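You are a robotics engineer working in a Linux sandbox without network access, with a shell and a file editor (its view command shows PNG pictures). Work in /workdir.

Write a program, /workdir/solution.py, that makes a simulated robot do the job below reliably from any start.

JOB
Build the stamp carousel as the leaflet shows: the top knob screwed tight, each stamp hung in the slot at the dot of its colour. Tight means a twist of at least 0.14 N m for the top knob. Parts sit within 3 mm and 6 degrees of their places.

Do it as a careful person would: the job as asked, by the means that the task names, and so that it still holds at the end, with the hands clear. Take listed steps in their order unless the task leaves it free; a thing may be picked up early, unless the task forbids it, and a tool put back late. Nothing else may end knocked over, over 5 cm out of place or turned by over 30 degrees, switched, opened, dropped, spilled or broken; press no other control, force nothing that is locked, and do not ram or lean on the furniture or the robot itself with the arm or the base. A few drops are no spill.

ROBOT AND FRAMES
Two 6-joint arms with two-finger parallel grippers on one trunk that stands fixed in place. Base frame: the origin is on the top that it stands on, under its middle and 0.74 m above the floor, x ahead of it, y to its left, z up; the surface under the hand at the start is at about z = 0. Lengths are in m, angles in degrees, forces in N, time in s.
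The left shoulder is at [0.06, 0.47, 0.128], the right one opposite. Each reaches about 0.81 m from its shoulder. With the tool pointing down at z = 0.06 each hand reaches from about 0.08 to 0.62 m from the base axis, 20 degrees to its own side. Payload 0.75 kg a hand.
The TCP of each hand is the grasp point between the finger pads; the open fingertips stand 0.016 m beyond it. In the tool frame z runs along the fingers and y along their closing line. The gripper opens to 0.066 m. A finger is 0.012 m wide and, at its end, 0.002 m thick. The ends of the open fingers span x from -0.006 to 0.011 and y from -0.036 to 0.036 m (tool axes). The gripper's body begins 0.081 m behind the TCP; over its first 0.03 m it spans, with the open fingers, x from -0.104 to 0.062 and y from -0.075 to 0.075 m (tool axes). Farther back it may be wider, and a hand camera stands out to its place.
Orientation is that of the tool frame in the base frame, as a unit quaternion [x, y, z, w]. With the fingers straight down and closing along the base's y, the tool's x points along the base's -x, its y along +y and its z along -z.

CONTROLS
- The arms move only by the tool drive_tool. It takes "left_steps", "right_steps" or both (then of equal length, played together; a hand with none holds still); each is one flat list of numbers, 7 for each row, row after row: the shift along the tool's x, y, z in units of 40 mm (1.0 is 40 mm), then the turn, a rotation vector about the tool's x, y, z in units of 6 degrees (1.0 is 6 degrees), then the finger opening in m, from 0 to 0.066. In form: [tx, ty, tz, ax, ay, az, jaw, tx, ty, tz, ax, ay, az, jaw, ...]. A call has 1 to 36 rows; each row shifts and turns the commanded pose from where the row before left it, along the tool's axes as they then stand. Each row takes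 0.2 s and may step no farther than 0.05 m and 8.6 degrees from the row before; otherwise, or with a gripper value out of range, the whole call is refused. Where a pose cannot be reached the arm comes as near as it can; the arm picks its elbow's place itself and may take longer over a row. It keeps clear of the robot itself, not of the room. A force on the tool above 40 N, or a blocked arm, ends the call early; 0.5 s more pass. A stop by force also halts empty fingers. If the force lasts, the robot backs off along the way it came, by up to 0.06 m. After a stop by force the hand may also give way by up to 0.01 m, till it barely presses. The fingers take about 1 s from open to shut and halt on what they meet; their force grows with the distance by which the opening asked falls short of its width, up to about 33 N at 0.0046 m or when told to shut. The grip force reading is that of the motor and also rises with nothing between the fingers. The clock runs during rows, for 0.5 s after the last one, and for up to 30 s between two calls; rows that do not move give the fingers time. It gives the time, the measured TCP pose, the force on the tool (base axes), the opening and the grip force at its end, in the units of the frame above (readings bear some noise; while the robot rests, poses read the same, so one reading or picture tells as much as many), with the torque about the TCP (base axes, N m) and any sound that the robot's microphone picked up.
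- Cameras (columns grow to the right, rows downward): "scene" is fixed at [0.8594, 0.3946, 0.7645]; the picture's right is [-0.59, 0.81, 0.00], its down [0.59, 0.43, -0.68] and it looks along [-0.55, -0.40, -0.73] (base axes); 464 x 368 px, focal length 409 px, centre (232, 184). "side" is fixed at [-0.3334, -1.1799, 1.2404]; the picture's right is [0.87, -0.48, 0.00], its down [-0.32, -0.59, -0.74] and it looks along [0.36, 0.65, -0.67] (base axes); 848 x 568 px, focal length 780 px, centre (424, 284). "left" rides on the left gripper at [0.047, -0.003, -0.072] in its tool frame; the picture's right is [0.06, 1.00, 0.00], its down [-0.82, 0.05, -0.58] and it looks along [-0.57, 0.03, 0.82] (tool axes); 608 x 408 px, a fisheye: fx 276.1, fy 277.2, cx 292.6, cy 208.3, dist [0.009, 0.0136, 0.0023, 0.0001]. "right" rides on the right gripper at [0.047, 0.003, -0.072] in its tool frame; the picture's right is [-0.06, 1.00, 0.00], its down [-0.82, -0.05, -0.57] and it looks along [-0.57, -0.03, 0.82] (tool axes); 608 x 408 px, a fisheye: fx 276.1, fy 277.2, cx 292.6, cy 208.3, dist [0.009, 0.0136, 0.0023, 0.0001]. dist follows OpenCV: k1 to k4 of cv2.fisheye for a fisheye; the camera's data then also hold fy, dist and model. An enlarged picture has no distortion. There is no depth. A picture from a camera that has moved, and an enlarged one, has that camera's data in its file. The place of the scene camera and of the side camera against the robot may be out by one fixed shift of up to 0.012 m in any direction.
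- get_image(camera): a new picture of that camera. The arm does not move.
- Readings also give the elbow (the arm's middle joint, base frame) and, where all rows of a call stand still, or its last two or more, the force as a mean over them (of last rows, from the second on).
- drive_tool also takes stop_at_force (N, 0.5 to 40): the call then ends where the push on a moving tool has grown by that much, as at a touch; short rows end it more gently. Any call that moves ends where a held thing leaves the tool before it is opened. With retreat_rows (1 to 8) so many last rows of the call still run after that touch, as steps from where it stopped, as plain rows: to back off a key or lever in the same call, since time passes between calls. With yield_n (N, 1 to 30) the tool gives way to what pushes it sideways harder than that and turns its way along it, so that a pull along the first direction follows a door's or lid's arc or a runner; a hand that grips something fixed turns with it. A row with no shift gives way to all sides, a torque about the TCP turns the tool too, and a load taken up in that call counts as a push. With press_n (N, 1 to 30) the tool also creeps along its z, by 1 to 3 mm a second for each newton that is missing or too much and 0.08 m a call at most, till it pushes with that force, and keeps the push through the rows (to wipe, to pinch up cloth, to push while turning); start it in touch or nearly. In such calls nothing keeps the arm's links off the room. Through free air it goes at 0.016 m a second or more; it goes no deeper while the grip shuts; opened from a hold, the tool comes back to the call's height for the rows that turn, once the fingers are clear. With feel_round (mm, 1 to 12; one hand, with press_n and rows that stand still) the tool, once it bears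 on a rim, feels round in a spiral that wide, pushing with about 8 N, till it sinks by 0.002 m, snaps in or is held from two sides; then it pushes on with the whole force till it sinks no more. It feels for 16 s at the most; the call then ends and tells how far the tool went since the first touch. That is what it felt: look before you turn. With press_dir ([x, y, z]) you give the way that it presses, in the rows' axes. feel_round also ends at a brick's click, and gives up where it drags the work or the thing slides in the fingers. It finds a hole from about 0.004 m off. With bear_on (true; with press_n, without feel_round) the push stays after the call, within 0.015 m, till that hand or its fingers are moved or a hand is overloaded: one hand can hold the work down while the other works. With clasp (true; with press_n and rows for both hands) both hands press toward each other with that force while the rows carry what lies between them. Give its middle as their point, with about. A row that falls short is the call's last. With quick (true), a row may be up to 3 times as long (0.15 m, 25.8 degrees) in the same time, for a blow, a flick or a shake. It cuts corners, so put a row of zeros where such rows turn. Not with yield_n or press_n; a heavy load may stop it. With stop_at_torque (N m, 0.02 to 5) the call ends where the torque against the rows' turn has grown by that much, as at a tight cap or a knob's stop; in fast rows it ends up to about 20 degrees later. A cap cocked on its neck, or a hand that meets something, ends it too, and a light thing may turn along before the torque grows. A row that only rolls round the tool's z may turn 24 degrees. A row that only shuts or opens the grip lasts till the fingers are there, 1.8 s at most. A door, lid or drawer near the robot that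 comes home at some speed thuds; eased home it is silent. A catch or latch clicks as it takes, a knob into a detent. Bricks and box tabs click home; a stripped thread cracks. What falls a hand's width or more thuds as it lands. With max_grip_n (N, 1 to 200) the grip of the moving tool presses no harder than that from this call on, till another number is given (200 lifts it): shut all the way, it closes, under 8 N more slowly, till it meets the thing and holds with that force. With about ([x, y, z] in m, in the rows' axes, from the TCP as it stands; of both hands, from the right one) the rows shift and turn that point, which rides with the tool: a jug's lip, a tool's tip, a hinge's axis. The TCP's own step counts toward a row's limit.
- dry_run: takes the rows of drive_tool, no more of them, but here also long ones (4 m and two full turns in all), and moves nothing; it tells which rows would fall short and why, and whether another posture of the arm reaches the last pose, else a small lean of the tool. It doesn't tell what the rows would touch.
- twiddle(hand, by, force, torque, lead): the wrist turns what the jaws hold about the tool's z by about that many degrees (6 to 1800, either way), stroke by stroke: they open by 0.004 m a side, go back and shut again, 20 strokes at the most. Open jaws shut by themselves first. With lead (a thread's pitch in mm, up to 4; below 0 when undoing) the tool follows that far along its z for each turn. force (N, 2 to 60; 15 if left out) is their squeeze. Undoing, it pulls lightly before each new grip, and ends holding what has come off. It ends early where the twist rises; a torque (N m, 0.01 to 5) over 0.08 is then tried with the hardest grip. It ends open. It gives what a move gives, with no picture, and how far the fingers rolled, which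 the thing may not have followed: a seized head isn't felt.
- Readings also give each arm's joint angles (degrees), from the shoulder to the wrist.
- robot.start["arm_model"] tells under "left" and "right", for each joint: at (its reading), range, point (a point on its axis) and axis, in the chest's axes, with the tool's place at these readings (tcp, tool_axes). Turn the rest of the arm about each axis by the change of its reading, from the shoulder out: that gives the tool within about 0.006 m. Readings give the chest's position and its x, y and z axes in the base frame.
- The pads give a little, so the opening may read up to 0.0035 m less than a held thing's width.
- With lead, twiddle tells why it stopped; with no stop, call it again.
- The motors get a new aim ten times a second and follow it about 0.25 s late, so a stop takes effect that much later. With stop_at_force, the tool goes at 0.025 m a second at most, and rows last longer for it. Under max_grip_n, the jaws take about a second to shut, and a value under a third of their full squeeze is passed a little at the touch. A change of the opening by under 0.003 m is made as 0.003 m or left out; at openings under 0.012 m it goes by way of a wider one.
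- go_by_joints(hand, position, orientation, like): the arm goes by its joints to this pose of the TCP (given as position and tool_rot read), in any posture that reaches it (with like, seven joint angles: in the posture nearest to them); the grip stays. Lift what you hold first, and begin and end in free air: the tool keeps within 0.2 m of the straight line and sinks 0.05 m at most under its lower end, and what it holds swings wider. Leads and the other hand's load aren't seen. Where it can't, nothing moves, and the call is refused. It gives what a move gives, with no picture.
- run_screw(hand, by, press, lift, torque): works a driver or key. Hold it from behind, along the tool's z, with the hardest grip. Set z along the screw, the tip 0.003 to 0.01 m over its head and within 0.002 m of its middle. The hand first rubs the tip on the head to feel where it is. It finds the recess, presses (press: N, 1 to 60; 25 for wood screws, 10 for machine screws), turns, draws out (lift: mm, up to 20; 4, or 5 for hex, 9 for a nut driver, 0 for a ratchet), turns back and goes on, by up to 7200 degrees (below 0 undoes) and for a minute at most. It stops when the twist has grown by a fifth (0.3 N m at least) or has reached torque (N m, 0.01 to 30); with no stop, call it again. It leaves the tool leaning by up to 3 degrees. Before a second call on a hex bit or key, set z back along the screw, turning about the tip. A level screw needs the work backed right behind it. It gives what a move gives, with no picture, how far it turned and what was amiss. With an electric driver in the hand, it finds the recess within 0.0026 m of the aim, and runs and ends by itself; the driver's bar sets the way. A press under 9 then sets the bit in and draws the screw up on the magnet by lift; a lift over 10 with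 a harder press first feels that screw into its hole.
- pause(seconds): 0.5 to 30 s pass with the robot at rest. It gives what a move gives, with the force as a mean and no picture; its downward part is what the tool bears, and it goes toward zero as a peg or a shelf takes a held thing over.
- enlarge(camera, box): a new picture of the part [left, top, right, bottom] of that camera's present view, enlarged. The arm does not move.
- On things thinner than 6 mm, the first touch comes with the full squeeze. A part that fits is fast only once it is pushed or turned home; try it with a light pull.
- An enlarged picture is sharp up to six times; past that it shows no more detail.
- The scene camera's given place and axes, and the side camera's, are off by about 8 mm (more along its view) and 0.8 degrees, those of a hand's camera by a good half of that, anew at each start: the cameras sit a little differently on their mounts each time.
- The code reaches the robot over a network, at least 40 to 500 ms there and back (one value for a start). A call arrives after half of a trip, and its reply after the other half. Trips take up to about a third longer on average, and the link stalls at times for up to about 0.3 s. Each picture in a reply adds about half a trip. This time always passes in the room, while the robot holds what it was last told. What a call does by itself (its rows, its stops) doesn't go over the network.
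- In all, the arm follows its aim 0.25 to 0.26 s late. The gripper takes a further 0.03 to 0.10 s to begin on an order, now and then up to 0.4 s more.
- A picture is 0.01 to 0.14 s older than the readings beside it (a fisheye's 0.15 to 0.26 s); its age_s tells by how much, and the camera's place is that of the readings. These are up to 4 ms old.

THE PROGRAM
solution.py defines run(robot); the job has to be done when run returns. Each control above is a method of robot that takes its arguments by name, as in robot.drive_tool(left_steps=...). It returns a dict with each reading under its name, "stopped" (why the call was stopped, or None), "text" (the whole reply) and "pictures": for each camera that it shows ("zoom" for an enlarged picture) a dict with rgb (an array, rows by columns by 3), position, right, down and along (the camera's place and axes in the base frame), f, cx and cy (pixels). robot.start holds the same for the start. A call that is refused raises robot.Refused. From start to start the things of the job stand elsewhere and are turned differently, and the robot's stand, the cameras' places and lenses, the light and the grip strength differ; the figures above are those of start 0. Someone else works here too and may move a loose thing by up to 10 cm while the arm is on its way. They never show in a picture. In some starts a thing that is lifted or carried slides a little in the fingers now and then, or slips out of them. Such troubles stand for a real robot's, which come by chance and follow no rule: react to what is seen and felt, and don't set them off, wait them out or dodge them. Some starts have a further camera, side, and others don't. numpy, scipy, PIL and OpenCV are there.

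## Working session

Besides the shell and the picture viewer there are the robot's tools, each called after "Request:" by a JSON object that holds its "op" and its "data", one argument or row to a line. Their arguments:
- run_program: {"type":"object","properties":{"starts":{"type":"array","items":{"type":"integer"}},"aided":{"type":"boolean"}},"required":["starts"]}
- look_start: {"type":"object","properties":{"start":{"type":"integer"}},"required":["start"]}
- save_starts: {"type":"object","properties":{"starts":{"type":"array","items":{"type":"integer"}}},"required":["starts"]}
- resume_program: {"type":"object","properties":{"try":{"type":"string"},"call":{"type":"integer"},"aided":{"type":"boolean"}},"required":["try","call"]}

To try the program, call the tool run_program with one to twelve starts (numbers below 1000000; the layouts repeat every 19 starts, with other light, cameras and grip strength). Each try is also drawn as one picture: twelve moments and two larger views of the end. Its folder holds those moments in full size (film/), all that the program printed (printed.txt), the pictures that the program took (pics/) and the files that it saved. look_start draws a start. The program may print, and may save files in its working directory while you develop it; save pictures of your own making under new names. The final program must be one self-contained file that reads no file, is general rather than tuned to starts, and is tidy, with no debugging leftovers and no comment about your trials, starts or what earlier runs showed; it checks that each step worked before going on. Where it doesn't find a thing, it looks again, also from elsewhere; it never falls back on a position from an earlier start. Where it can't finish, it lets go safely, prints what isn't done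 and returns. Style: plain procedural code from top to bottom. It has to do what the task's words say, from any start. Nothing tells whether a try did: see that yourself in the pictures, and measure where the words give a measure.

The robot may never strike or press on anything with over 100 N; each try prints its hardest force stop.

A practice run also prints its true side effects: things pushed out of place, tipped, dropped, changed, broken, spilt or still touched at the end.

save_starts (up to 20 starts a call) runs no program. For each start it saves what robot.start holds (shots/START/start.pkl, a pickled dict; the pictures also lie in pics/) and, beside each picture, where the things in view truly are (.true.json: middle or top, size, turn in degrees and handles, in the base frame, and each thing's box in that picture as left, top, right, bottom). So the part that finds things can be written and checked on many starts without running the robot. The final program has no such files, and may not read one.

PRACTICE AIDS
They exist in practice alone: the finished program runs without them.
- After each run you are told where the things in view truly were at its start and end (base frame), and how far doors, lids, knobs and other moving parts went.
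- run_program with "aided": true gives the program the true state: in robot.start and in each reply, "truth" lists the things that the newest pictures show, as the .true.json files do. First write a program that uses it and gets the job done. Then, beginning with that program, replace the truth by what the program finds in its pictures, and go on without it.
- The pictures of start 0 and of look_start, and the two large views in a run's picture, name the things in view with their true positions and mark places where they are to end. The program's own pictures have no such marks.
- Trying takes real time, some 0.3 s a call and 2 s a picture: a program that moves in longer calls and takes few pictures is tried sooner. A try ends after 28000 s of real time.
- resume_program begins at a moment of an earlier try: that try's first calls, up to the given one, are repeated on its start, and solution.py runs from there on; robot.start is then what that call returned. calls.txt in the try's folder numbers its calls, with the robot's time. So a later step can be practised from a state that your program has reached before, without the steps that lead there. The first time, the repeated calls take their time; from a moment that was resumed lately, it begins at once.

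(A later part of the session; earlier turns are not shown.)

```bash
cd /workdir && cat src/c_shapes.py src/d_vision.py
```

```text
# ---------------------------------------------------------------- the things and their shapes

STACK = ('column', 'bearing', 'plate', 'collar', 'dish', 'knob')
STAMPS = ('brown', 'white', 'purple', 'blue', 'green', 'yellow', 'orange', 'red')
BOARDS = {'parts board': (0.1, 0.125), 'stamp board': (0.09, 0.15)}
BOARD_TOP, ROD_TIP, THREAD_END, PLATE_THICKNESS, DOT_CIRCLE = 0.008, 0.1667, 0.1525, 0.006, 0.04
LEAFLET_DEPTH, LEAFLET_LEAN, LEAFLET_WIDTH, LEAFLET_HEIGHT = 0.193, 0.142, 0.42, 0.265

# Half sections (radius, height) in mm, counter-clockwise. A thing's z runs up its axis from its underside.
SECTIONS = {name: np.array(points) * MM for name, points in {
    'foot': [(0, 2.5), (60, 2.5), (60, 10.5), (58.5, 12), (14, 18), (3.9, 18), (3.9, 165.7), (3, 166.7), (0, 166.7)],
    'tip': [(0, 153), (3.9, 153), (3.9, 165.7), (3, 166.7), (0, 166.7)],
    'column': [(4.5, 0), (11, 0), (11, 60), (4.5, 60)],
    'bearing': [(4.5, 0), (16, 0), (16, 10), (4.5, 10)],
    'plate': [(4.5, 6), (13, 6), (13, 24), (4.5, 24)],
    'collar': [(4.5, 0), (10, 0), (10, 20), (4.5, 20)],
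    'dish': [(4.5, 0), (27, 0), (27, 16), (24, 16), (24, 3), (8, 3), (8, 20), (4.5, 20)],
    'knob': [(0, 14), (4.3, 14), (4.3, 0), (9, 0), (9, 6.2), (15.1, 6.2), (15.1, 16.1), (13, 20.2),
             (7, 21.5), (0, 22)],
    'stamp': [(0, 0), (13.5, 0), (13.5, 3), (15, 3), (15, 14), (14.4, 15.4), (13, 16), (4.5, 16), (4.5, 44), (10, 44),
              (12, 46), (12, 60.4), (11.5, 62.2), (10.2, 63.5), (8.4, 64), (0, 64)]}.items()}
SECTIONS['head'] = np.vstack([(0, 0.044), SECTIONS['stamp'][9:]])
PLATE_TOOTH = np.array([(56, 0), (56, 5.7), (75, 5.7), (79.4, 9.7), (73.9, 30.6)]) * MM
FINGER_CORNERS = np.array([(8.67, 1.66, 16), (8.8, 0, 16), (-1.13, -0.18, 16), (-12.57, 3.02, -15),
                           (14.57, 15.96, -15)]) * MM

# Colours as multiples of the table's, with how far their brightness varies, and a circle (mm) inside the paint.
PAINTS = {'brown': ((0.65, 0.45, 0.35), 0.2), 'white': ((1.3, 1.27, 1.28), 0.15), 'purple': ((0.64, 0.44, 0.8), 0.2),
          'blue': ((0.41, 0.55, 0.96), 0.2), 'green': ((0.41, 0.71, 0.48), 0.2), 'yellow': ((1.25, 1.05, 0.36), 0.17),
          'orange': ((1.2, 0.66, 0.33), 0.17), 'red': ((0.92, 0.36, 0.31), 0.2), 'foot': ((0.42, 0.47, 0.45), 0.25),
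          'column': ((0.9, 0.88, 0.88), 0.6), 'bearing': ((0.92, 0.7, 0.24), 0.4), 'plate': ((0.42, 0.43, 0.46), 0.25),
          'collar': ((0.42, 0.73, 0.8), 0.3), 'dish': ((0.38, 0.39, 0.42), 0.3), 'knob': ((0.36, 0.37, 0.39), 0.3)}
PATCHES = {'stamp': (9.5, 53), 'foot': (40, 14), 'column': (7.7, 50), 'bearing': (11, 7), 'plate': (25, 6),
           'collar': (7.3, 13), 'dish': (17, 5), 'knob': (11, 13)}


def kind(name):
    return 'stamp' if name in STAMPS else name


def ring(radius, height, count, middle=(0.0, 0.0)):
    """Points and tangents of a level circle."""
    angle = np.arange(count) * 2 * np.pi / count
    out = np.column_stack([np.cos(angle), np.sin(angle), 0 * angle])
    return out * radius + [*middle, height], np.cross(EZ, out)


def line(start, end, spacing):
    """Points and tangents of a straight edge."""
    start, end = np.asarray(start, float), np.asarray(end, float)
    count = int(np.linalg.norm(end - start) / spacing) + 1
    points = start + np.outer((np.arange(count) + 0.5) / count, end - start)
    return points, np.tile(unit(end - start), (count, 1))


def joined(edges):
    return tuple(np.concatenate(part) for part in zip(*edges))


def within(section, points):
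    radius, height = np.hypot(points[..., 0], points[..., 1]), points[..., 2]
    inside = np.zeros(radius.shape, bool)
    for (r0, z0), (r1, z1) in zip(section, np.roll(section, -1, 0)):
        if z0 != z1:
            inside ^= ((z0 > height) != (z1 > height)) & (radius < r0 + (height - z0) * (r1 - r0) / (z1 - z0))
    return inside


def unhidden(section, edges, eye):
    points, tangents = edges
    steps = np.geomspace(0.0015, np.hypot(2 * section[:, 0].max(), section[:, 1].max()), 20)
    seen = ~within(section, points[:, None] + unit(eye - points)[:, None] * steps[:, None]).any(1)
    return points[seen], tangents[seen]


def turned_edges(section, eye, spacing):
    """Silhouette and sharp rims of a turned solid."""
    sides = np.roll(section, -1, 0) - section
    normals = unit(sides[:, ::-1] * [1, -1])
    away, heading = np.hypot(eye[0], eye[1]) + 1e-9, np.arctan2(eye[1], eye[0])
    edges = []
    for i, (radius, height) in enumerate(section):
        if radius > 0:
            points, tangents = ring(radius, height, max(16, int(2 * np.pi * radius / spacing)))
            sight = np.column_stack([points[:, :2] @ eye[:2] / radius - radius, eye[2] - points[:, 2]])
            before, after = sight @ normals[i - 1] > 0, sight @ normals[i] > 0
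            convex, sharp = sides[i] @ normals[i - 1] < 0, normals[i - 1] @ normals[i] < 0.68
            keep = (before != after) & convex | before & after & sharp
            edges.append((points[keep], tangents[keep]))
        if normals[i, 0] > 1e-6:
            cosine = (radius - normals[i, 1] * (eye[2] - height) / normals[i, 0]) / away
            for angle in heading + np.arccos(cosine) * np.array([1, -1]) if abs(cosine) < 1 else ():
                ends = [(r * np.cos(angle), r * np.sin(angle), z) for r, z in (section[i], section[i] + sides[i])]
                edges.append(line(*ends, spacing))
    return joined(edges)


def middle(name, frame):
    return apply(frame, EZ * SECTIONS[kind(name)][:, 1].max() / 2)


def patch(name):
    return ring(*np.array(PATCHES[kind(name)]) * MM, 16)[0]


def dot_middles():
    return ring(DOT_CIRCLE, PLATE_THICKNESS, 8)[0]


def plate_edges(eye, spacing):
    """The slotted rim and the dots; a slot and its dot lie along the plate's x."""
    half = np.column_stack([PLATE_TOOTH, np.zeros(len(PLATE_TOOTH))])
    tooth = np.vstack([half[:0:-1] * [1, -1, 1], half[1:-1]])
    corners = np.vstack([apply(turn(EZ * k * 45 * DEG), tooth) for k in range(8)])
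    edges = [ring(0.0075, PLATE_THICKNESS, max(12, int(0.047 / spacing)), dot[:2]) for dot in dot_middles()]
    for start, end in zip(corners, np.roll(corners, -1, 0)):
        far_side = np.cross(end - start, EZ) @ (eye - start) * np.sign(eye[2]) < 0
        lift = EZ * PLATE_THICKNESS * (far_side == (eye[2] > 0))
        edges.append(line(start + lift, end + lift, spacing))
    return joined(edges)


def outline(name, eye, spacing):
    """Points and tangents, in the thing's frame, of the edges that show from the eye."""
    if name in BOARDS:
        corners = np.array([(1, 1, 1), (-1, 1, 1), (-1, -1, 1), (1, -1, 1)]) * [*BOARDS[name], BOARD_TOP - MM]
        return joined([line(a, b, 2 * spacing) for a, b in zip(corners, np.roll(corners, 1, 0))])
    if name == 'leaflet':
        return leaflet_edges(3 * spacing)
    section = SECTIONS[kind(name)]
    edges = [turned_edges(section, eye, spacing)]
    if name == 'plate':
        edges.append(plate_edges(eye, 1.5 * spacing))
    if name == 'knob':
        edges.append(ring(*section[6], max(16, int(0.094 / spacing))))
    return unhidden(section, joined(edges), eye)


def on_leaflet(across, up):
    """The point of the printed face at these fractions of its width and height; it faces along -x."""
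    return np.array([up * LEAFLET_LEAN - LEAFLET_DEPTH / 2, (0.5 - across) * LEAFLET_WIDTH, up * LEAFLET_HEIGHT])


def leaflet_edges(spacing):
    """The sheet's border and the rules between its panels."""
    rules = [((0, up), (1, up)) for up in (0, 0.335, 0.633, 1)] + [((across, 0), (across, 1)) for across in (0, 0.26, 1)]
    rules += [((across, 0.335), (across, 0.92)) for across in (0.5, 0.74)]
    return joined([line(on_leaflet(*start), on_leaflet(*end), spacing) for start, end in rules])


def finger_edges(width):
    """Edges of both fingers that stand against the background, in the tool's frame."""
    outer, inner, back, back_up, outer_up = FINGER_CORNERS + EY * width / 2
    points, tangents = joined([line(0.8 * inner + 0.2 * back, 0.2 * inner + 0.8 * back, 0.5 * MM),
                               line(0.95 * back + 0.05 * back_up, back_up, 1.3 * MM),
                               line(0.95 * outer + 0.05 * outer_up, outer_up, 1.3 * MM)])
    return joined([(points, tangents), (points * [1, -1, 1], tangents * [1, -1, 1])])


# ---------------------------------------------------------------- pictures

def project(view, points, camera=None):
    """Pixel positions of points."""
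    local = apply(inverse(view['camera'] if camera is None else camera), points)
    if view['bend'] is None:
        flat = local[..., :2] / np.maximum(local[..., 2:], 1e-3)
    else:
        off_axis = np.hypot(local[..., :1], local[..., 1:2]) + 1e-12
        angle = np.arctan2(off_axis, local[..., 2:])
        flat = local[..., :2] / off_axis * angle * np.polyval(view['bend'], angle * angle)
    return flat * view['focal'] + view['centre']


def sample(image, pixels):
    """Interpolated values; zero outside the picture."""
    if pixels.size == 0:
        return np.zeros(pixels.shape[:-1] + image.shape[2:], np.float32)
    spots = np.clip(pixels, -9999, 9999).astype(np.float32).reshape(-1, pixels.shape[-2], 2)
    return cv2.remap(image, spots, None, cv2.INTER_LINEAR).reshape(pixels.shape[:-1] + image.shape[2:])


def clear_of_fingers(view):
    """One where the picture shows the room, zero where it shows the fingers or ends."""
    mask = np.zeros(view['rgb'].shape[:2], np.uint8)
    mask[3:-3, 3:-3] = 1
    outer, inner, back, back_up, outer_up = FINGER_CORNERS
    corners = np.array([outer + [0.001, 0.001, 0.001], inner + [0.001, -0.001, 0.001], back + [-0.001, -0.001, 0.001],
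                        back_up - EY * MM, (-0.025, 0.005, -0.05), (-0.02, 0.008, -0.085), (0.02, 0.05, -0.085),
                        (0.018, 0.033, -0.055), (0.017, 0.02, -0.03), outer_up + EX * MM]) + EY * view['width'] / 2
    border = joined([line(a, b, 0.004) for a, b in zip(corners, np.roll(corners, -1, 0))])[0]
    for side in (1, -1):
        pixels = project(view, border * [1, side, 1], ARMS[view['hand']]['mount'])
        cv2.fillPoly(mask, [np.clip(pixels, -9999, 9999).round().astype(np.int32)], 0)
    return cv2.erode(mask, np.ones((5, 5), np.uint8)).astype(np.float32)


def without(view, names):
    """The view with these things blanked out as well."""
    clear = view['clear'].copy()
    for name in names:
        for radius, bottom, top in HULLS[kind(name)]:
            rims = np.vstack([ring(radius + MM, height, 32)[0] for height in (bottom - MM, top + MM)])
            pixels = np.clip(project(view, apply(frame_of(name), rims)), -9999, 9999)
            cv2.fillConvexPoly(clear, cv2.convexHull(pixels.round().astype(np.int32)), 0)
    return dict(view, clear=clear)


def place_camera(view):
    view['camera'] = true_tool(view['hand'], view['q']) @ ARMS[view['hand']]['mount']
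    view['clear'] = clear_of_fingers(view)


def lens_of(picture):
    return dict(size=np.array(picture['rgb'].shape[1::-1]), focal=np.array([picture['f'], picture.get('fy', picture['f'])]),
                centre=np.array([picture['cx'], picture['cy']]) - 0.5,
                bend=np.r_[picture['dist'][::-1], 1.0] if picture.get('model') == 'fisheye' else None)


def make_view(hand, picture):
    arm = ARMS[hand]
    q = ideal_joints(hand, given_camera(picture) @ inverse(arm['given_mount']))
    rgb = picture['rgb'].astype(np.float32)
    if q is not None and np.abs(q - arm['q']).max() < DEG:
        arm['q'] = q
    view = dict(hand=hand, q=arm['q'], width=arm['width'], rgb=rgb,
                lab=cv2.cvtColor(rgb / 255, cv2.COLOR_RGB2Lab) * np.float32([1, 1.5, 1.5]), **lens_of(picture))
    view['grain'] = grain(view['lab'], *((1.6, 0.5) if view['bend'] is None else (1.0, 0.8)))
    place_camera(view)
    return view


def look(robot, hand):
    return make_view(hand, robot.get_image(camera=hand)['pictures'][hand])


def look_closely(robot, hand, point, radius):
    """An enlarged picture of what lies within the radius of a point."""
    lens, camera = ARMS[hand]['lens'], tool_now(hand) @ ARMS[hand]['mount']
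    half = np.clip(lens['focal'][0] * radius / np.linalg.norm(point - camera[:3, 3]), 45, 150)
    centre = np.clip(project(lens, point, camera), half, lens['size'] - half)
    box = np.round(np.r_[centre - half, centre + half]).astype(int).tolist()
    return make_view(hand, robot.enlarge(camera=hand, box=box)['pictures']['zoom'])


def grain(lab, blur, faint):
    """Edge directions as doubled angles (cosine, sine), of length near one on any clear edge."""
    smooth = cv2.GaussianBlur(lab, (0, 0), blur)
    gx, gy = cv2.Sobel(smooth, -1, 1, 0) / 8, cv2.Sobel(smooth, -1, 0, 1) / 8
    xx, yy, xy = (gx * gx).sum(2), (gy * gy).sum(2), (gx * gy).sum(2)
    return np.dstack([xx - yy, 2 * xy]) / (xx + yy + faint ** 2)[..., None]


def doubled(directions):
    x, y = directions[..., 0], directions[..., 1]
    return np.stack([x * x - y * y, 2 * x * y], -1)


def learn_table_colour(hand, views):
    spots = np.array([(x, y, 0) for x in np.arange(0.08, 0.22, 0.01) for y in np.arange(-0.12, 0.12, 0.01)])
    colours = []
    for view in views:
        pixels = project(view, spots)
        colours.append(sample(view['rgb'], pixels)[sample(view['clear'], pixels) > 0.9])
    ARMS[hand]['table colour'] = np.median(np.concatenate(colours), axis=0)


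def tints(view, pixels):
    """Logarithms of the colours, taken against the table's."""
    return np.log(sample(view['rgb'], pixels) / ARMS[view['hand']]['table colour'] + np.float32(0.05))


def paint_miss(name, tint):
    """Squared distance of tints from a paint; shade and gloss count less than hue."""
    colour, shade = PAINTS[name]
    paint = np.log(np.array(colour) + 0.05)
    hue = unit(paint - paint.mean())
    strength = hue @ paint
    scales = np.array([np.full(3, 1 / 3) / shade, hue / (0.05 + 0.22 * strength),
                       np.cross(hue, unit(np.ones(3))) / (0.05 + 0.04 * strength)])
    return (((tint - paint) @ scales.T) ** 2).sum(-1)


def paint_match(name, tint):
    return 1 / (1 + (paint_miss(name, tint) / 9) ** 2)


# ---------------------------------------------------------------- fitting shapes to edges

def shown_edges(view, name, frame):
    """The visible edge points of a thing: (own frame, pixels, normals in the picture, share in view)."""
    eye = apply(inverse(frame), view['camera'][:3, 3])
    if name == 'fingers':
        points, tangents = finger_edges(view['width'])
    else:
        points, tangents = outline(name, eye, max(0.7 * MM, 2 * np.linalg.norm(eye) / view['focal'][0]))
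    pixels = project(view, apply(frame, points))
    along = unit(project(view, apply(frame, points + 1e-4 * tangents)) - pixels)
    seen = sample(np.ones_like(view['clear']) if name == 'fingers' else view['clear'], pixels) > 0.9
    return points[seen], pixels[seen], along[seen, ::-1] * [1, -1], seen.mean()


def match_edges(view, name, frame, reach):
    """For each visible edge point, the picture's best edge within reach (m) across it."""
    points, pixels, normals, _ = shown_edges(view, name, frame)
    if len(points) < 8:
        return None
    placed = apply(frame, points)
    rate = np.column_stack([((project(view, placed + 1e-5 * e) - pixels) * normals).sum(1) / 1e-5 for e in np.eye(3)])
    scale = np.linalg.norm(rate, axis=1)
    span = max(1.5, reach * np.median(scale))
    offsets = np.arange(-int(span) - 3, int(span) + 4.0)
    across = pixels[:, None] + normals[:, None] * offsets[:, None]
    along = normals[:, None, ::-1] * [1, -1]
    colours = sum(sample(view['lab'], across + k * along) for k in (-1, 0, 1)) / 3
    slope = np.linalg.norm(colours[:, 2:] - colours[:, :-2], axis=2) / 2
    left, middle, right = slope[:, :-2], slope[:, 1:-1], slope[:, 2:]
    peak = (middle >= left) & (middle > right)
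    if name != 'fingers':
        peak &= sample(view['clear'], across[:, 2:-2]) > 0.5
    merit = peak * np.sqrt(middle) * np.exp(-0.5 * (offsets[2:-2] / span) ** 2)
    best = np.arange(len(points)), merit.argmax(1)
    found = offsets[2:-2][best[1]] + (0.5 * (left - right) / np.minimum(left - 2 * middle + right, -1e-6))[best]
    return dict(view=view, name=name, points=points, pixels=pixels + normals * found[:, None], normals=normals,
                weight=np.minimum(middle[best] / 2.5, 1) * peak[best], gap=found / scale, scale=scale,
                slope=np.hstack([rate, np.cross(placed - frame[:3, 3], rate)]) / scale[:, None],
                blur=np.maximum(0.25 * span, 0.5) / scale)


def fit(name, guess, views, shift, tilt, reaches):
    """Fits a thing to the edges in the views. The guess may be off by shift (mm) and tilt (degrees) per axis."""
    spread = np.r_[np.broadcast_to(shift, 3) * MM, np.broadcast_to(tilt, 3) * DEG]
    frame = guess
    for reach in reaches:
        matches = [m for m in (match_edges(view, name, frame, reach * MM) for view in views) if m]
        if not matches:
            return guess
        slope, gap, weight, blur = (np.concatenate([m[key] for m in matches])
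                                    for key in ('slope', 'gap', 'weight', 'blur'))
        step, back = np.zeros(6), difference(frame, guess)
        for _ in range(5):
            trust = 0.1 * weight / (blur ** 2 + (gap - slope @ step) ** 2)
            step = np.linalg.solve(slope.T @ (slope * trust[:, None]) + np.diag(spread ** -2),
                                   slope.T @ (trust * gap) + back / spread ** 2)
        frame = nudge(frame, step)
    return frame


def edge_support(view, name, frame):
    """How well the picture's edges follow the thing's (0 to 1), and the share of it in view."""
    _, pixels, normals, share = shown_edges(view, name, frame)
    if len(pixels) < 8:
        return 0.0, 0.0
    return float((sample(view['grain'], pixels) * doubled(normals)).sum(1).mean()), share


def quality(name, frame, views, shape=None):
    """How well the views show this thing, or this part of its shape, in this pose, by edges and paint (0 to 1)."""
    total = weights = 0.0
    for view in views:
        support, share = edge_support(view, shape or name, frame)
        if name in PAINTS and share > 0:
            pixels = project(view, apply(frame, patch(name)))
            seen = sample(view['clear'], pixels) > 0.9
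            support *= 0.2 + 0.8 * np.percentile(paint_match(name, tints(view, pixels[seen])), 60) if seen.any() else 0.6
        total, weights = total + support * share, weights + share
    return total / max(weights, 0.4)


def evidence(name, frame, views):
    """How much edge this pose explains. Unlike quality, it favours the pose that accounts for more detail."""
    total = 0.0
    for view in views:
        _, pixels, normals, _ = shown_edges(view, name, frame)
        total += ((sample(view['grain'], pixels) * doubled(normals)).sum(1) - 0.2).sum()
    return total


def calibrate_mount(hand, views):
    """Finds where the camera sits on the hand from where it shows the fingers."""
    arm = ARMS[hand]
    views = [dict(view, camera=arm['given_mount']) for view in views]
    starts = [pose(np.array([x, y, z]) * MM) for x in (-6, 0, 6) for y in (-5, 0, 5) for z in (-8, 0, 8)]
    fits = [fit('fingers', start, views, 5, 0.3, (4, 3, 2, 1, 0.5)) for start in starts]
    fingers = max(fits, key=lambda frame: sum(edge_support(view, 'fingers', frame)[0] for view in views))
    arm['mount'] = inverse(fit('fingers', fingers, views, 5, 0.3, (0.5, 0.5))) @ arm['given_mount']
```

```bash
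cd /workdir && cat src/e_find.py src/f_calib.py src/g_room.py src/h_survey.py
```

```text
# ---------------------------------------------------------------- finding things

CELL, LAYER = 0.002, 0.006
TABLE_AREA = np.array([(0.04, -0.62), (0.72, 0.62)])
SEARCH_ORDER = ('leaflet', *BOARDS, 'foot', 'plate', 'dish', 'knob', 'collar', 'blue', 'green', 'purple', 'red', 'yellow',
                'orange', 'white', 'bearing', 'brown', 'column')


def plan_of(views, area):
    """A map of the area that is filled in, layer by layer, from the views."""
    x, y = (np.arange(low, high, CELL) for low, high in np.transpose(area))
    return dict(views=views, cells=np.dstack(np.meshgrid(x, y)), layers={}, paints={})


def layer_of(plan, index):
    """Edge directions and tints at one height. Only what is at this height agrees between the views."""
    if index not in plan['layers']:
        rows, columns = plan['cells'].shape[:2]
        sparse = cv2.resize(plan['cells'], (columns // 4, rows // 4), interpolation=cv2.INTER_LINEAR)
        points = np.dstack([sparse, np.full(sparse.shape[:2], index * LAYER)])
        total, weights = 0, 0.02
        for view in plan['views']:
            sight = view['camera'][:3, 3] - points
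            steepness = (unit(sight)[..., 2] ** 2 * 0.3 / np.linalg.norm(sight, axis=2)) ** 2
            spots = cv2.resize(np.dstack([project(view, points), steepness]).astype(np.float32), (columns, rows))
            weight = (sample(view['clear'], spots[..., :2]) * spots[..., 2])[..., None]
            total = total + weight * np.dstack([grain(sample(view['lab'], spots[..., :2]), 0.7, 1.2),
                                                tints(view, spots[..., :2])])
            weights = weights + weight
        plan['layers'][index] = cv2.GaussianBlur(total / weights, (0, 0), 0.8)
    return plan['layers'][index]


def stances(name):
    """The ways in which a thing can rest, as poses over the origin."""
    def spun(frame, step, end, start=0):
        return [turn(EZ * angle * DEG) @ frame for angle in np.arange(start, end, step)]

    if name == 'leaflet':
        return spun(pose(), 2, 31, -30)
    if name in BOARDS:
        return spun(pose(), 3, 46, -45)
    if name == 'foot':
        return [pose()]
    rest = pose(EZ * BOARD_TOP / 2)
    if name == 'plate':
        return spun(pose(EZ * SEATS[name]) if name in FITTED else rest, 5, 45)
    radius, height = SECTIONS[kind(name)].max(0)
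    result = [rest]
    if name in ('knob', 'dish'):
        result.append(rest @ pose(EZ * height) @ turn(EX * np.pi))
    if name not in ('bearing', 'dish'):
        slope = 4 * DEG if name in STAMPS else 0
        lying = pose(EZ * (radius + 2 * MM)) @ turn(EY * (np.pi / 2 + slope)) @ pose(-EZ * height / 2)
        result += spun(lying, 12, 180 if name in ('column', 'collar') else 360)
    return result


def gathered(image, points, values):
    """For each cell, the sum over the points around it of the image times the point's value."""
    cells = np.round(points[:, :2] / CELL).astype(int)
    half = np.abs(cells).max()
    kernel = np.zeros((2 * half + 1, 2 * half + 1), np.float32)
    np.add.at(kernel, (cells[:, 1] + half, cells[:, 0] + half), values)
    return cv2.filter2D(image.astype(np.float32), -1, kernel, borderType=cv2.BORDER_CONSTANT)


def likeness(plan, name, stance):
    """For each cell, how well the map matches the thing resting there."""
    points, tangents = outline(name, apply(inverse(stance), np.array([0.01, 0.0, 1.0])), CELL / 2)
    points, tangents = apply(stance, points), tangents @ stance[:3, :3].T
    flat = np.abs(tangents[:, 2]) < 0.5
    points, values = points[flat], doubled(unit(np.cross(tangents[flat], EZ))) / flat.sum()
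    layers = np.round(points[:, 2] / LAYER).astype(int)
    score = sum(gathered(layer_of(plan, index)[..., c], points[layers == index], values[layers == index, c])
                for index in np.unique(layers) for c in (0, 1))
    if name in PAINTS:
        points = apply(stance, patch(name))
        index = round(points[:, 2].mean() / LAYER)
        if (name, index) not in plan['paints']:
            plan['paints'][name, index] = paint_match(name, layer_of(plan, index)[..., 2:])
        score *= 0.2 + 0.8 * gathered(plan['paints'][name, index], points, 1 / len(points))
    return score


def candidates(plan, name, count):
    """The most likely poses of a thing, the best first."""
    ways = stances(name)
    scores = np.array([likeness(plan, name, stance) for stance in ways])
    best, result = scores.max(0), []
    for _ in range(count):
        row, column = np.unravel_index(best.argmax(), best.shape)
        result.append(pose((*plan['cells'][row, column], 0)) @ ways[scores[:, row, column].argmax()])
        cv2.circle(best, (int(column), int(row)), 7, -1, -1)
    return result


def best_views(views, name, frame):
    """The few views that show most of the thing, and from nearest."""
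    merits = [shown_edges(view, name, frame)[3] / np.linalg.norm(view['camera'][:3, 3] - frame[:3, 3]) ** 3
              for view in views]
    return [views[i] for i in np.argsort(merits)[::-1][:5] if merits[i] > 0.25 * max(merits)]


def off_board(point):
    """How far a point lies outside the nearest board's border, seen from above; negative on a board."""
    gaps = [outside(*(np.abs(apply(inverse(WORLD[name]), point)[:2]) - BOARDS[name])) for name in BOARDS if name in WORLD]
    return min(gaps, default=1.0)


def resting(name, frame, support):
    """The nearest pose in which a thing rests on a level support."""
    radius, height = SECTIONS[kind(name)].max(0)
    centre, axis = middle(name, frame), frame[:3, 2]
    if abs(axis[2]) >= 0.5:
        rise, level_axis = height / 2, EZ * np.sign(axis[2])
    elif name in STAMPS:
        rise, level_axis = 0.0135, unit(unit(axis * [1, 1, 0]) - 0.07 * EZ)
    else:
        rise, level_axis = radius, unit(axis * [1, 1, 0])
    return pose((*centre[:2], support + rise)) @ turn(np.cross(axis, level_axis)) @ pose(rotation=frame[:3, :3]) \
        @ pose(-EZ * height / 2)


def variants(name, frame):
    """Poses to start a fit from, each with the spreads of its place and its tilt."""
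    radius, height = SECTIONS[kind(name)].max(0)
    lying, gap = abs(frame[2, 2]) < 0.5, off_board(middle(name, frame))
    frames = [frame]
    if middle(name, frame)[2] > 0.06:
        return [(frame, (4, 4, 4), 4)]
    if name in ('dish', 'knob') and not lying:
        frames.append(frame @ pose(EZ * height) @ turn(EX * np.pi))
    if gap < -6 * MM or gap > 4 * MM + max(radius, lying * height / 2):
        return [(resting(name, resting(name, f, 0), BOARD_TOP * (gap < 0)), (20, 20, 1.5), (0.7, 0.7, 10)) for f in frames]
    if name in ('bearing', 'dish', 'knob') and not lying:
        centre = pose(middle(name, frame))
        frames += [centre @ turn(lean) @ inverse(centre) @ resting(name, f, BOARD_TOP / 2)
                   for f in frames for lean in [np.zeros(3), *ring(20 * DEG, 0, 5)[0]]]
    return [(f, (20, 20, 4), 10) for f in frames]


def hole_darkness(frame, views):
    """How much darker the mouth of a bore at the frame's origin looks than the face around it."""
    shades = [tints(view, project(view, apply(frame, np.vstack([ring(1.5 * MM, 0, 8)[0], ring(6.7 * MM, 0, 8)[0]]))))
              for view in views]
    return np.median([np.median(shade[8:]) - np.median(shade[:8]) for shade in shades])


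def refine(name, guess, views, reach):
    """The best fit of a resting thing that is within about reach (mm) of the guess, and its quality."""
    reaches = [r for r in (8, 5, 3, 2, 1.2, 0.7) if r <= reach]
    if name not in STACK + STAMPS:
        frame = fit(name, guess, views, (20, 20, 0.5), (0.2, 0.2, 5), reaches)
        return quality(name, frame, views), frame
    frames = [fit(name, start, views, shift, tilt, reaches) for start, shift, tilt in variants(name, guess)]
    if name == 'knob' and len(frames) > 1 and abs(guess[2, 2]) >= 0.5:
        boss_up = max((f for f in frames if f[2, 2] < 0), key=lambda f: evidence(name, f, views), default=guess)
        flipped = hole_darkness(boss_up, views) > 0.25
        frames = [f for f in frames if (f[2, 2] < 0) == flipped] or frames
    frame = max(frames, key=lambda frame: evidence(name, frame, views))
    return quality(name, frame, views), frame


def find(plan, name):
    """The pose of a thing in the mapped area, or None. Places that other things fill are passed over."""
    others = [other for other in WORLD if other != name and other not in BOARDS]
    guesses = [guess for guess in candidates(plan, name, 12)
               if name not in STACK + STAMPS or distances(middle(name, guess)[None], others).min() > 2 * MM]
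    fits = [refine(name, guess, best_views(plan['views'], name, guess), 8)
            for guess in guesses[:3 if name in PAINTS else 6]]
    merit, frame = max(fits, key=lambda pair: pair[0], default=(0, None))
    return frame if merit > 0.3 else None


def find_all(views, names):
    """Enters these things in WORLD, the most striking first, and returns those that were not found."""
    plan = plan_of(views, TABLE_AREA)
    for name in names:
        WORLD.pop(name, None)
    for name in sorted(names, key=SEARCH_ORDER.index):
        frame = find(plan, name)
        if frame is not None:
            WORLD[name] = frame
    return [name for name in names if name not in WORLD]


# ---------------------------------------------------------------- calibrating the arms

ARM_SPREAD = np.r_[np.array([0.5, 0.5, 0.5, 2, 2, 2]) * DEG, np.array([5, 3, 2]) * MM, np.array([0.5, 0.5, 0.2]) * DEG,
                   np.full(3, 0.1) * MM, np.full(3, 0.2) * DEG]
FINGERTIPS = pose((0.004, 0, 0.008))


def sighting(view, name, frame):
    """A thing's pose as one camera sees it, with a matrix that scales an error of it by how surely it is seen."""
    match = match_edges(view, name, frame, 1.5 * MM)
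    trust = 0.1 * match['weight'] / (match['blur'] ** 2 + match['gap'] ** 2)
    spread = np.linalg.inv(match['slope'].T @ (match['slope'] * trust[:, None]) + np.eye(6))
    spread += np.diag(np.r_[np.full(3, 0.2 * MM), np.full(3, 0.1 * DEG)] ** 2)
    return dict(view=view, name=name, seen=inverse(view['camera']) @ frame,
                scale=np.linalg.inv(np.linalg.cholesky(spread)))


def adjust(sightings, landmarks):
    """Fits the errors of both arms to the sightings. A sighting that disagrees with the rest counts little.

    landmarks holds a pose and its spread for each name. Returns the sightings that agree."""
    hands, names = list(ARMS), list(landmarks)
    views = {id(s['view']): s['view'] for s in sightings}
    spread = np.concatenate([ARM_SPREAD] * len(hands) + [landmarks[name][1] for name in names])

    def unpack(x):
        arms, things = np.split(x * spread, [len(ARM_SPREAD) * len(hands)])
        arms = dict(zip(hands, arms.reshape(len(hands), -1)))
        mounts = {hand: nudge(FINGERTIPS, arms[hand][12:]) @ inverse(FINGERTIPS) @ ARMS[hand]['mount'] for hand in hands}
        return arms, mounts, {name: nudge(landmarks[name][0], step) for name, step in zip(names, things.reshape(-1, 6))}

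    def misses(x):
        arms, mounts, frames = unpack(x)
        cameras = {key: true_tool(view['hand'], view['q'], arms[view['hand']]) @ mounts[view['hand']]
                   for key, view in views.items()}
        return np.array([s['scale'] @ difference(frames[s['name']], cameras[id(s['view'])] @ s['seen'])
                         for s in sightings])

    x = np.zeros(len(spread))
    for k, hand in enumerate(hands):
        x[k * len(ARM_SPREAD):][:12] = ARMS[hand]['errors'] / ARM_SPREAD[:12]
    for tolerance in (100, 30, 10, 5, 3, 3):
        miss = misses(x)
        slope = np.stack([(misses(x + 1e-4 * e) - miss).ravel() / 1e-4 for e in np.eye(len(x))], 1)
        step = np.zeros(len(x))
        for _ in range(10):
            left = ((miss + (slope @ step).reshape(-1, 6)) ** 2).sum(1)
            trust = np.repeat(1 / (1 + left / tolerance ** 2), 6)
            step = -np.linalg.solve(slope.T @ (slope * trust[:, None]) + np.eye(len(x)),
                                    slope.T @ (trust * miss.ravel()) + x)
        x += step
    agreeing = [s for s, miss in zip(sightings, misses(x)) if np.linalg.norm(miss) < 8]
    arms, mounts, _ = unpack(x)
    for hand in hands:
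        ARMS[hand].update(errors=arms[hand][:12], mount=mounts[hand])
    return agreeing


def level(frame, height):
    """The upright pose at this height that is nearest to the frame."""
    return pose((*frame[:2, 3], height)) @ turn(EZ * np.arctan2(frame[1, 0], frame[0, 0]))


def calibrate_roughly(views):
    """Calibrates on the large things, which each picture shows well enough by itself."""
    found = {name: [] for name in ('foot', 'plate', *BOARDS)}
    for view in views:
        plan = plan_of([view], TABLE_AREA)
        for name in found:
            for guess in candidates(plan, name, 2):
                frame = fit(name, guess, [view], 20, (4, 4, 10), (12, 8, 6, 4, 3, 2, 2))
                support, share = edge_support(view, name, frame)
                if support > 0.72 and share > 0.5:
                    found[name].append((view, frame))
                    break
    sightings, landmarks = [], {}
    for name, seen in found.items():
        if seen:
            places = np.array([frame[:2, 3] for _, frame in seen])
            near = np.linalg.norm(places[:, None] - places, axis=2) < 0.06
            chief = near.sum(1).argmax()
            home = level(seen[chief][1], BOARD_TOP if name == 'plate' else 0)
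            height = 3 if name == 'plate' else 0.3
            landmarks[name] = home, np.r_[np.array([50, 50, height]) * MM, np.array([0.1, 0.1, 20]) * DEG]
            for (view, frame), keep in zip(seen, near[chief]):
                if keep:
                    slots = np.round(difference(frame, home)[5] / (45 * DEG)) if name == 'plate' else 0
                    sightings.append(sighting(view, name, frame @ turn(EZ * slots * 45 * DEG)))
    agreeing = adjust(sightings, landmarks) if sightings else []
    for view in views:
        place_camera(view)
    return agreeing, landmarks


def calibrate_finely(views, large):
    """Adds every small thing in WORLD to the sightings of the large ones and calibrates again."""
    sightings, landmarks = large
    for name in STAMPS + ('bearing', 'collar', 'dish', 'knob'):
        if name in WORLD:
            frame = WORLD[name]
            _, shift, tilt = variants(name, frame)[0]
            landmarks[name] = frame, np.r_[np.array(shift) * MM, np.broadcast_to(tilt, 3) * DEG]
            for view in views:
                if np.linalg.norm(view['camera'][:3, 3] - frame[:3, 3]) < 0.55:
                    seen = fit(name, frame, [view], 5, 2, (3, 2, 1.2))
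                    support, share = edge_support(view, name, seen)
                    if support > 0.55 and share > 0.9:
                        sightings.append(sighting(view, name, seen))
    adjust(sightings, landmarks)
    for view in views:
        place_camera(view)


# ---------------------------------------------------------------- room to move

WORLD = {}  # The pose of each thing that is known and not in a hand.
LOOSE_THINGS_TOP = 0.09

# Cylinders (radius, bottom, top) in mm that enclose each thing.
HULLS = {name: np.array(parts) * MM for name, parts in {
    'foot': [(60, 0, 13), (40, 0, 16), (15, 0, 18), (4, 0, 167)], 'column': [(11, 0, 60)], 'bearing': [(16, 0, 10)],
    'plate': [(80, 0, 7), (13, 0, 24)], 'collar': [(10, 0, 20)], 'dish': [(27, 0, 16), (8, 0, 20)],
    'knob': [(9, 0, 6), (15, 6, 22)], 'stamp': [(15, 0, 16), (4.5, 0, 64), (12, 44, 64)]}.items()}


def frame_of(name):
    for hand, arm in ARMS.items():
        if arm['load'] == name:
            return tool_now(hand) @ arm['held']
    return WORLD[name]


def outside(*excesses):
    """Signed distance from a shape that is bounded in several directions at right angles."""
    excesses = np.array(excesses)
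    return np.linalg.norm(np.maximum(excesses, 0), axis=0) + np.minimum(excesses.max(0), 0)


def distances(points, names):
    """How far each point is from the nearest of these things."""
    result = np.ones(len(points))
    for name in names:
        x, y, z = apply(inverse(WORLD[name]), points).T
        if name in BOARDS:
            gaps = [outside(np.abs(x) - BOARDS[name][0], np.abs(y) - BOARDS[name][1], z - BOARD_TOP)]
        elif name == 'leaflet':
            before = (z * LEAFLET_LEAN - (x + LEAFLET_DEPTH / 2) * LEAFLET_HEIGHT) / np.hypot(LEAFLET_LEAN, LEAFLET_HEIGHT)
            gaps = [outside(np.max([before, z - LEAFLET_HEIGHT, x - LEAFLET_DEPTH / 2], axis=0),
                            np.abs(y) - LEAFLET_WIDTH / 2) - 6 * MM]
        else:
            gaps = [outside(np.hypot(x, y) - radius, np.maximum(bottom - z, z - top))
                    for radius, bottom, top in HULLS[kind(name)]]
        result = np.min([result] + gaps, axis=0)
    return result


def hand_spheres(width):
    """Middles (tool frame) and radii of spheres that cover the fingers, the gripper's body and its camera."""
    sections = np.array([(16, -1, 9, 0, 2), (-15, -13, 15, 3, 16), (-55, -23, 18, 9, 33), (-80, -25, 20, 9, 40)])
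    spheres = []
    for z in (16, 10, 3, -5, -15, -27, -40, -55, -70):
        x_low, x_high, y_in, y_out = (np.interp(-z, -sections[:, 0], column) for column in sections.T[1:])
        spheres += [(x, side * (y + width / 2 / MM), z, 0) for x in np.linspace(x_low, x_high, 3)
                    for y in (y_in, y_out) for side in (1, -1)]
    spheres += [(x, y, z, 10) for x in np.linspace(-94, 52, 9) for y in np.linspace(-65, 65, 8) for z in (-91, -115)
                if z == -91 or abs(y) > 60 or x < -90 or x > 50]
    spheres += [(47, 0, -76, 16), (0, 0, -150, 55), (0, 0, -200, 45)]
    return np.array(spheres) * MM


def load_spheres(name, held):
    points = np.vstack([ring(r, height, max(8, int(r / 0.002)))[0] for radius, bottom, top in HULLS[kind(name)]
                        for r in np.arange(radius, 0.003, -0.013)
                        for height in np.linspace(bottom, top, 2 + int((top - bottom) / 0.015))])
    return np.column_stack([apply(held, points), np.zeros(len(points))])


def robot_distances(points):
    """Distances from the trunk and the arms' stands."""
    gaps = [np.hypot(points[:, 0], points[:, 1]) - 0.062]
    for hand in SIDE:
        away = np.linalg.norm(points[:, :2] - shoulder(hand)[:2], axis=1)
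        gaps += [outside(away - 0.105, points[:, 2] - 0.025), outside(away - 0.075, points[:, 2] - 0.18)]
    return np.min(gaps, axis=0)


def room(hand, q, spheres, names):
    """The least gap between the arm, at these readings, and the table, the robot and the named things."""
    tool = true_tool(hand, q)
    forearm = apply(links(hand, q)[1], np.outer([0.1, 0.17, 0.24], EX))
    points, radii = np.vstack([apply(tool, spheres[:, :3]), forearm]), np.r_[spheres[:, 3], np.full(3, 0.045)]
    near = [name for name in names if name == 'leaflet' or np.linalg.norm(WORLD[name][:2, 3] - tool[:2, 3]) < 0.3]
    return (np.min([distances(points, near), robot_distances(points), points[:, 2]], axis=0) - radii).min()


def carried_spheres(hand):
    arm = ARMS[hand]
    spheres = hand_spheres(max(arm['jaw'], arm['width']))
    return np.vstack([spheres, load_spheres(arm['load'], arm['held'])]) if arm['load'] else spheres


def raised(hand, tool, height):
    """The tool pose lifted to at least this height, drawn in toward the shoulder if need be."""
    inward = unit((shoulder(hand) - tool[:3, 3]) * [1, 1, 0])
    for drawn in (0, 0.03, 0.06, 0.1, 0.15, -0.05, -0.1) if height > tool[2, 3] else ():
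        result = pose(EZ * (height - tool[2, 3]) + drawn * inward) @ tool
        if joints_for(hand, result) is not None:
            return result
    return tool


def route(hand, goal):
    """Joint angles along a way up, over and down to the goal that keeps clear of everything, or None."""
    start, spheres = tool_now(hand), carried_spheres(hand)
    if joints_for(hand, goal) is None:
        return None
    gaps = [room(hand, q, spheres, WORLD) for q in (ARMS[hand]['q'], joints_for(hand, goal))]
    if gaps[1] < 0:
        return None

    def clear(path, margin):
        """Near its ends, a way may be as tight as they are."""
        for q in [a + f * (b - a) for a, b in zip(path, path[1:]) for f in (0.5, 1)]:
            aways = [np.linalg.norm((true_tool(hand, q) - tool)[:3, 3]) for tool in (start, goal)]
            wanted = [min(gap + 0.7 * away, max(gap, 0) + 4 * abs(margin) * away) - 2 * MM for gap, away in zip(gaps, aways)]
            if room(hand, q, spheres, WORLD) < min(margin, *wanted):
                return False
        return True

    least = max(start[2, 3], goal[2, 3]) - 5 * MM
    if np.linalg.norm(goal[:2, 3] - start[:2, 3]) > 0.06:
        least = max(least, LOOSE_THINGS_TOP + max(tool[2, 3] - apply(tool, spheres[:, :3])[:, 2].min()
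                                                  for tool in (start, goal)))
    ways = []
    for height in np.arange(least, 0.37, 0.04):
        first, second = raised(hand, start, height), raised(hand, goal, height)
        legs = [[] if first is start else straight_path(hand, start, first),
                swing_path(hand, ARMS[hand]['q'] if first is start else joints_for(hand, first), joints_for(hand, second)),
                [] if second is goal else straight_path(hand, second, goal)]
        if all(leg is not None for leg in legs):
            ways.append(legs)
    for margins in ((0.007, 0.02, 0.007), (min(gaps[0], 0.005) - 2 * MM, 0.01, min(gaps[1], 0.005) - 2 * MM)):
        for legs in ways:
            if all(map(clear, legs, margins)):
                return sum(legs, [])
    return None


def run_path(robot, hand, path, learn):
    if path is None:
        raise Trouble('there is no free way for the %s hand' % hand)
    if follow(robot, hand, path, learn)['stopped']:
        aim_is_lost(hand)
        raise Trouble('the %s hand met something on its way' % hand)


def travel(robot, hand, goal):
    run_path(robot, hand, route(hand, goal), True)


def slide(robot, hand, goal, stride=0.012, learn=True):
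    """Moves slowly along a straight line and returns by how much the tool falls short."""
    run_path(robot, hand, straight_path(hand, tool_now(hand), goal, stride), learn)
    return difference(tool_now(hand), goal)


def settle(robot, hand, goal, tolerance):
    """Slides to the goal, and again until the tool is over it within the tolerance."""
    for _ in range(4):
        short = slide(robot, hand, goal)
        if np.linalg.norm(short[:2]) < tolerance and abs(short[2]) < 1.5 * MM:
            break


def set_jaw(robot, hand, opening, **options):
    ARMS[hand]['jaw'] = opening
    return send(robot, hand, [ARMS[hand]['aim']] * 3, **options)


def strain(q):
    """A cost for postures near the ends of the joints' ranges or with a stretched arm."""
    return (np.maximum(0, np.r_[45 * DEG - q[2], q[2] - 150 * DEG, abs(q[3]) - 45 * DEG, 30 * DEG - q[4],
                                q[4] - 112 * DEG, abs(q[5]) - 120 * DEG] / (25 * DEG)) ** 2).sum() + 0.05 * abs(q[5])


# ---------------------------------------------------------------- looking round

# Tool x, y (toward the arm's own side), z, yaw and pitch for a look over one half of the table.
LOOKOUTS = ((0.17, 0.09, 0.31, -20, 0), (0.24, 0.17, 0.25, -55, 0), (0.31, 0.22, 0.31, -95, 0), (0.34, 0.33, 0.31, -90, 20),
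            (0.36, 0.30, 0.31, -165, 20), (0.24, 0.34, 0.31, 0, 20), (0.32, 0.20, 0.31, 70, 15))


def lookout(hand, x, y, z, yaw, pitch):
    return pointing_down((x, y * SIDE[hand], z), yaw * SIDE[hand] * DEG, pitch * DEG)


def park(robot, hand):
    goal = lookout(hand, 0.27, 0.43, 0.31, -20, 0)
    if np.linalg.norm(difference(tool_now(hand), goal)[:3]) > 0.03:
        travel(robot, hand, goal)


def raise_hands(robot):
    for hand in SIDE:
        set_up_arm(robot, hand)
        aim = ARMS[hand]['aim']
        inward = unit((shoulder(hand) - aim[:3, 3]) * [1, 1, 0])
        send(robot, hand, [pose(EZ * max(0, 0.3 - aim[2, 3]) + 0.1 * inward) @ aim])
        synchronise(robot, hand)
    for hand in SIDE:
        park(robot, hand)


def look_round(robot, hand, variation=0):
    """Pictures of the hand's half of the table; each variation takes them from other places."""
    park(robot, other_hand(hand))
    views, shift = [], np.array([0.04, -0.04, 0, 25, 5]) * (0, 1, -1)[variation % 3]
    for spot in LOOKOUTS:
        path = route(hand, lookout(hand, *(spot + shift)))
        if path:
            run_path(robot, hand, path, True)
            views.append(look(robot, hand))
    park(robot, hand)
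    return views


def survey(robot):
    """Calibrates both arms and finds everything on the table."""
    views = []
    for hand in SIDE:
        own = look_round(robot, hand)
        calibrate_mount(hand, own)
        for view in own:
            place_camera(view)
        learn_table_colour(hand, own)
        views += own
    large = calibrate_roughly(views)
    find_all(views, SEARCH_ORDER)
    calibrate_finely(views, large)
    for name in WORLD:
        WORLD[name] = refine(name, WORLD[name], best_views(views, name, WORLD[name]), 3)[1]
    if 'plate' in WORLD:
        read_dots(views)


def review(views, current):
    """Checks each thing against new pictures and looks for those that have gone; current is the part in work."""
    base = base_part()
    if 'foot' in WORLD and locate_carousel(WORLD[base], views) is None:
        guesses = candidates(plan_of(views, TABLE_AREA), base, 4)
        if not any(locate_carousel(guess, best_views(views, base, guess)) is not None for guess in guesses):
            return False
    if 'foot' in WORLD and current != 'foot' and current not in FITTED and (current in STACK or 'plate' in FITTED):
        note_part(current, best_views(views, current, place_of(current)))
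    for name in [name for name in STACK + STAMPS if name in WORLD and name not in FITTED and not is_on_carousel(name)]:
        showing = best_views(views, name, WORLD[name])
        if showing and np.linalg.norm(showing[0]['camera'][:2, 3] - WORLD[name][:2, 3]) < 0.25:
            merit, WORLD[name] = refine(name, WORLD[name], showing, 5)
            if merit < 0.3:
                del WORLD[name]
    missing = [name for name in SEARCH_ORDER if name not in WORLD]
    find_all(views, missing)
    if 'plate' in WORLD and 'plate' not in FITTED and not is_on_carousel('plate') and 'plate' in missing:
        read_dots(views)
    return all(name in WORLD for name in ('foot', current))


def look_again(robot, current, variation):
    """Looks over the table, first with the hand that worked last, until the carousel and the part are found."""
    views = []
    for hand in sorted(SIDE, key=lambda hand: not ARMS[hand]['busy']):
        views += look_round(robot, hand, variation)
        if review(views, current):
            return
    raise Trouble('the %s cannot be found' % ('carousel' if current in WORLD else current))
```

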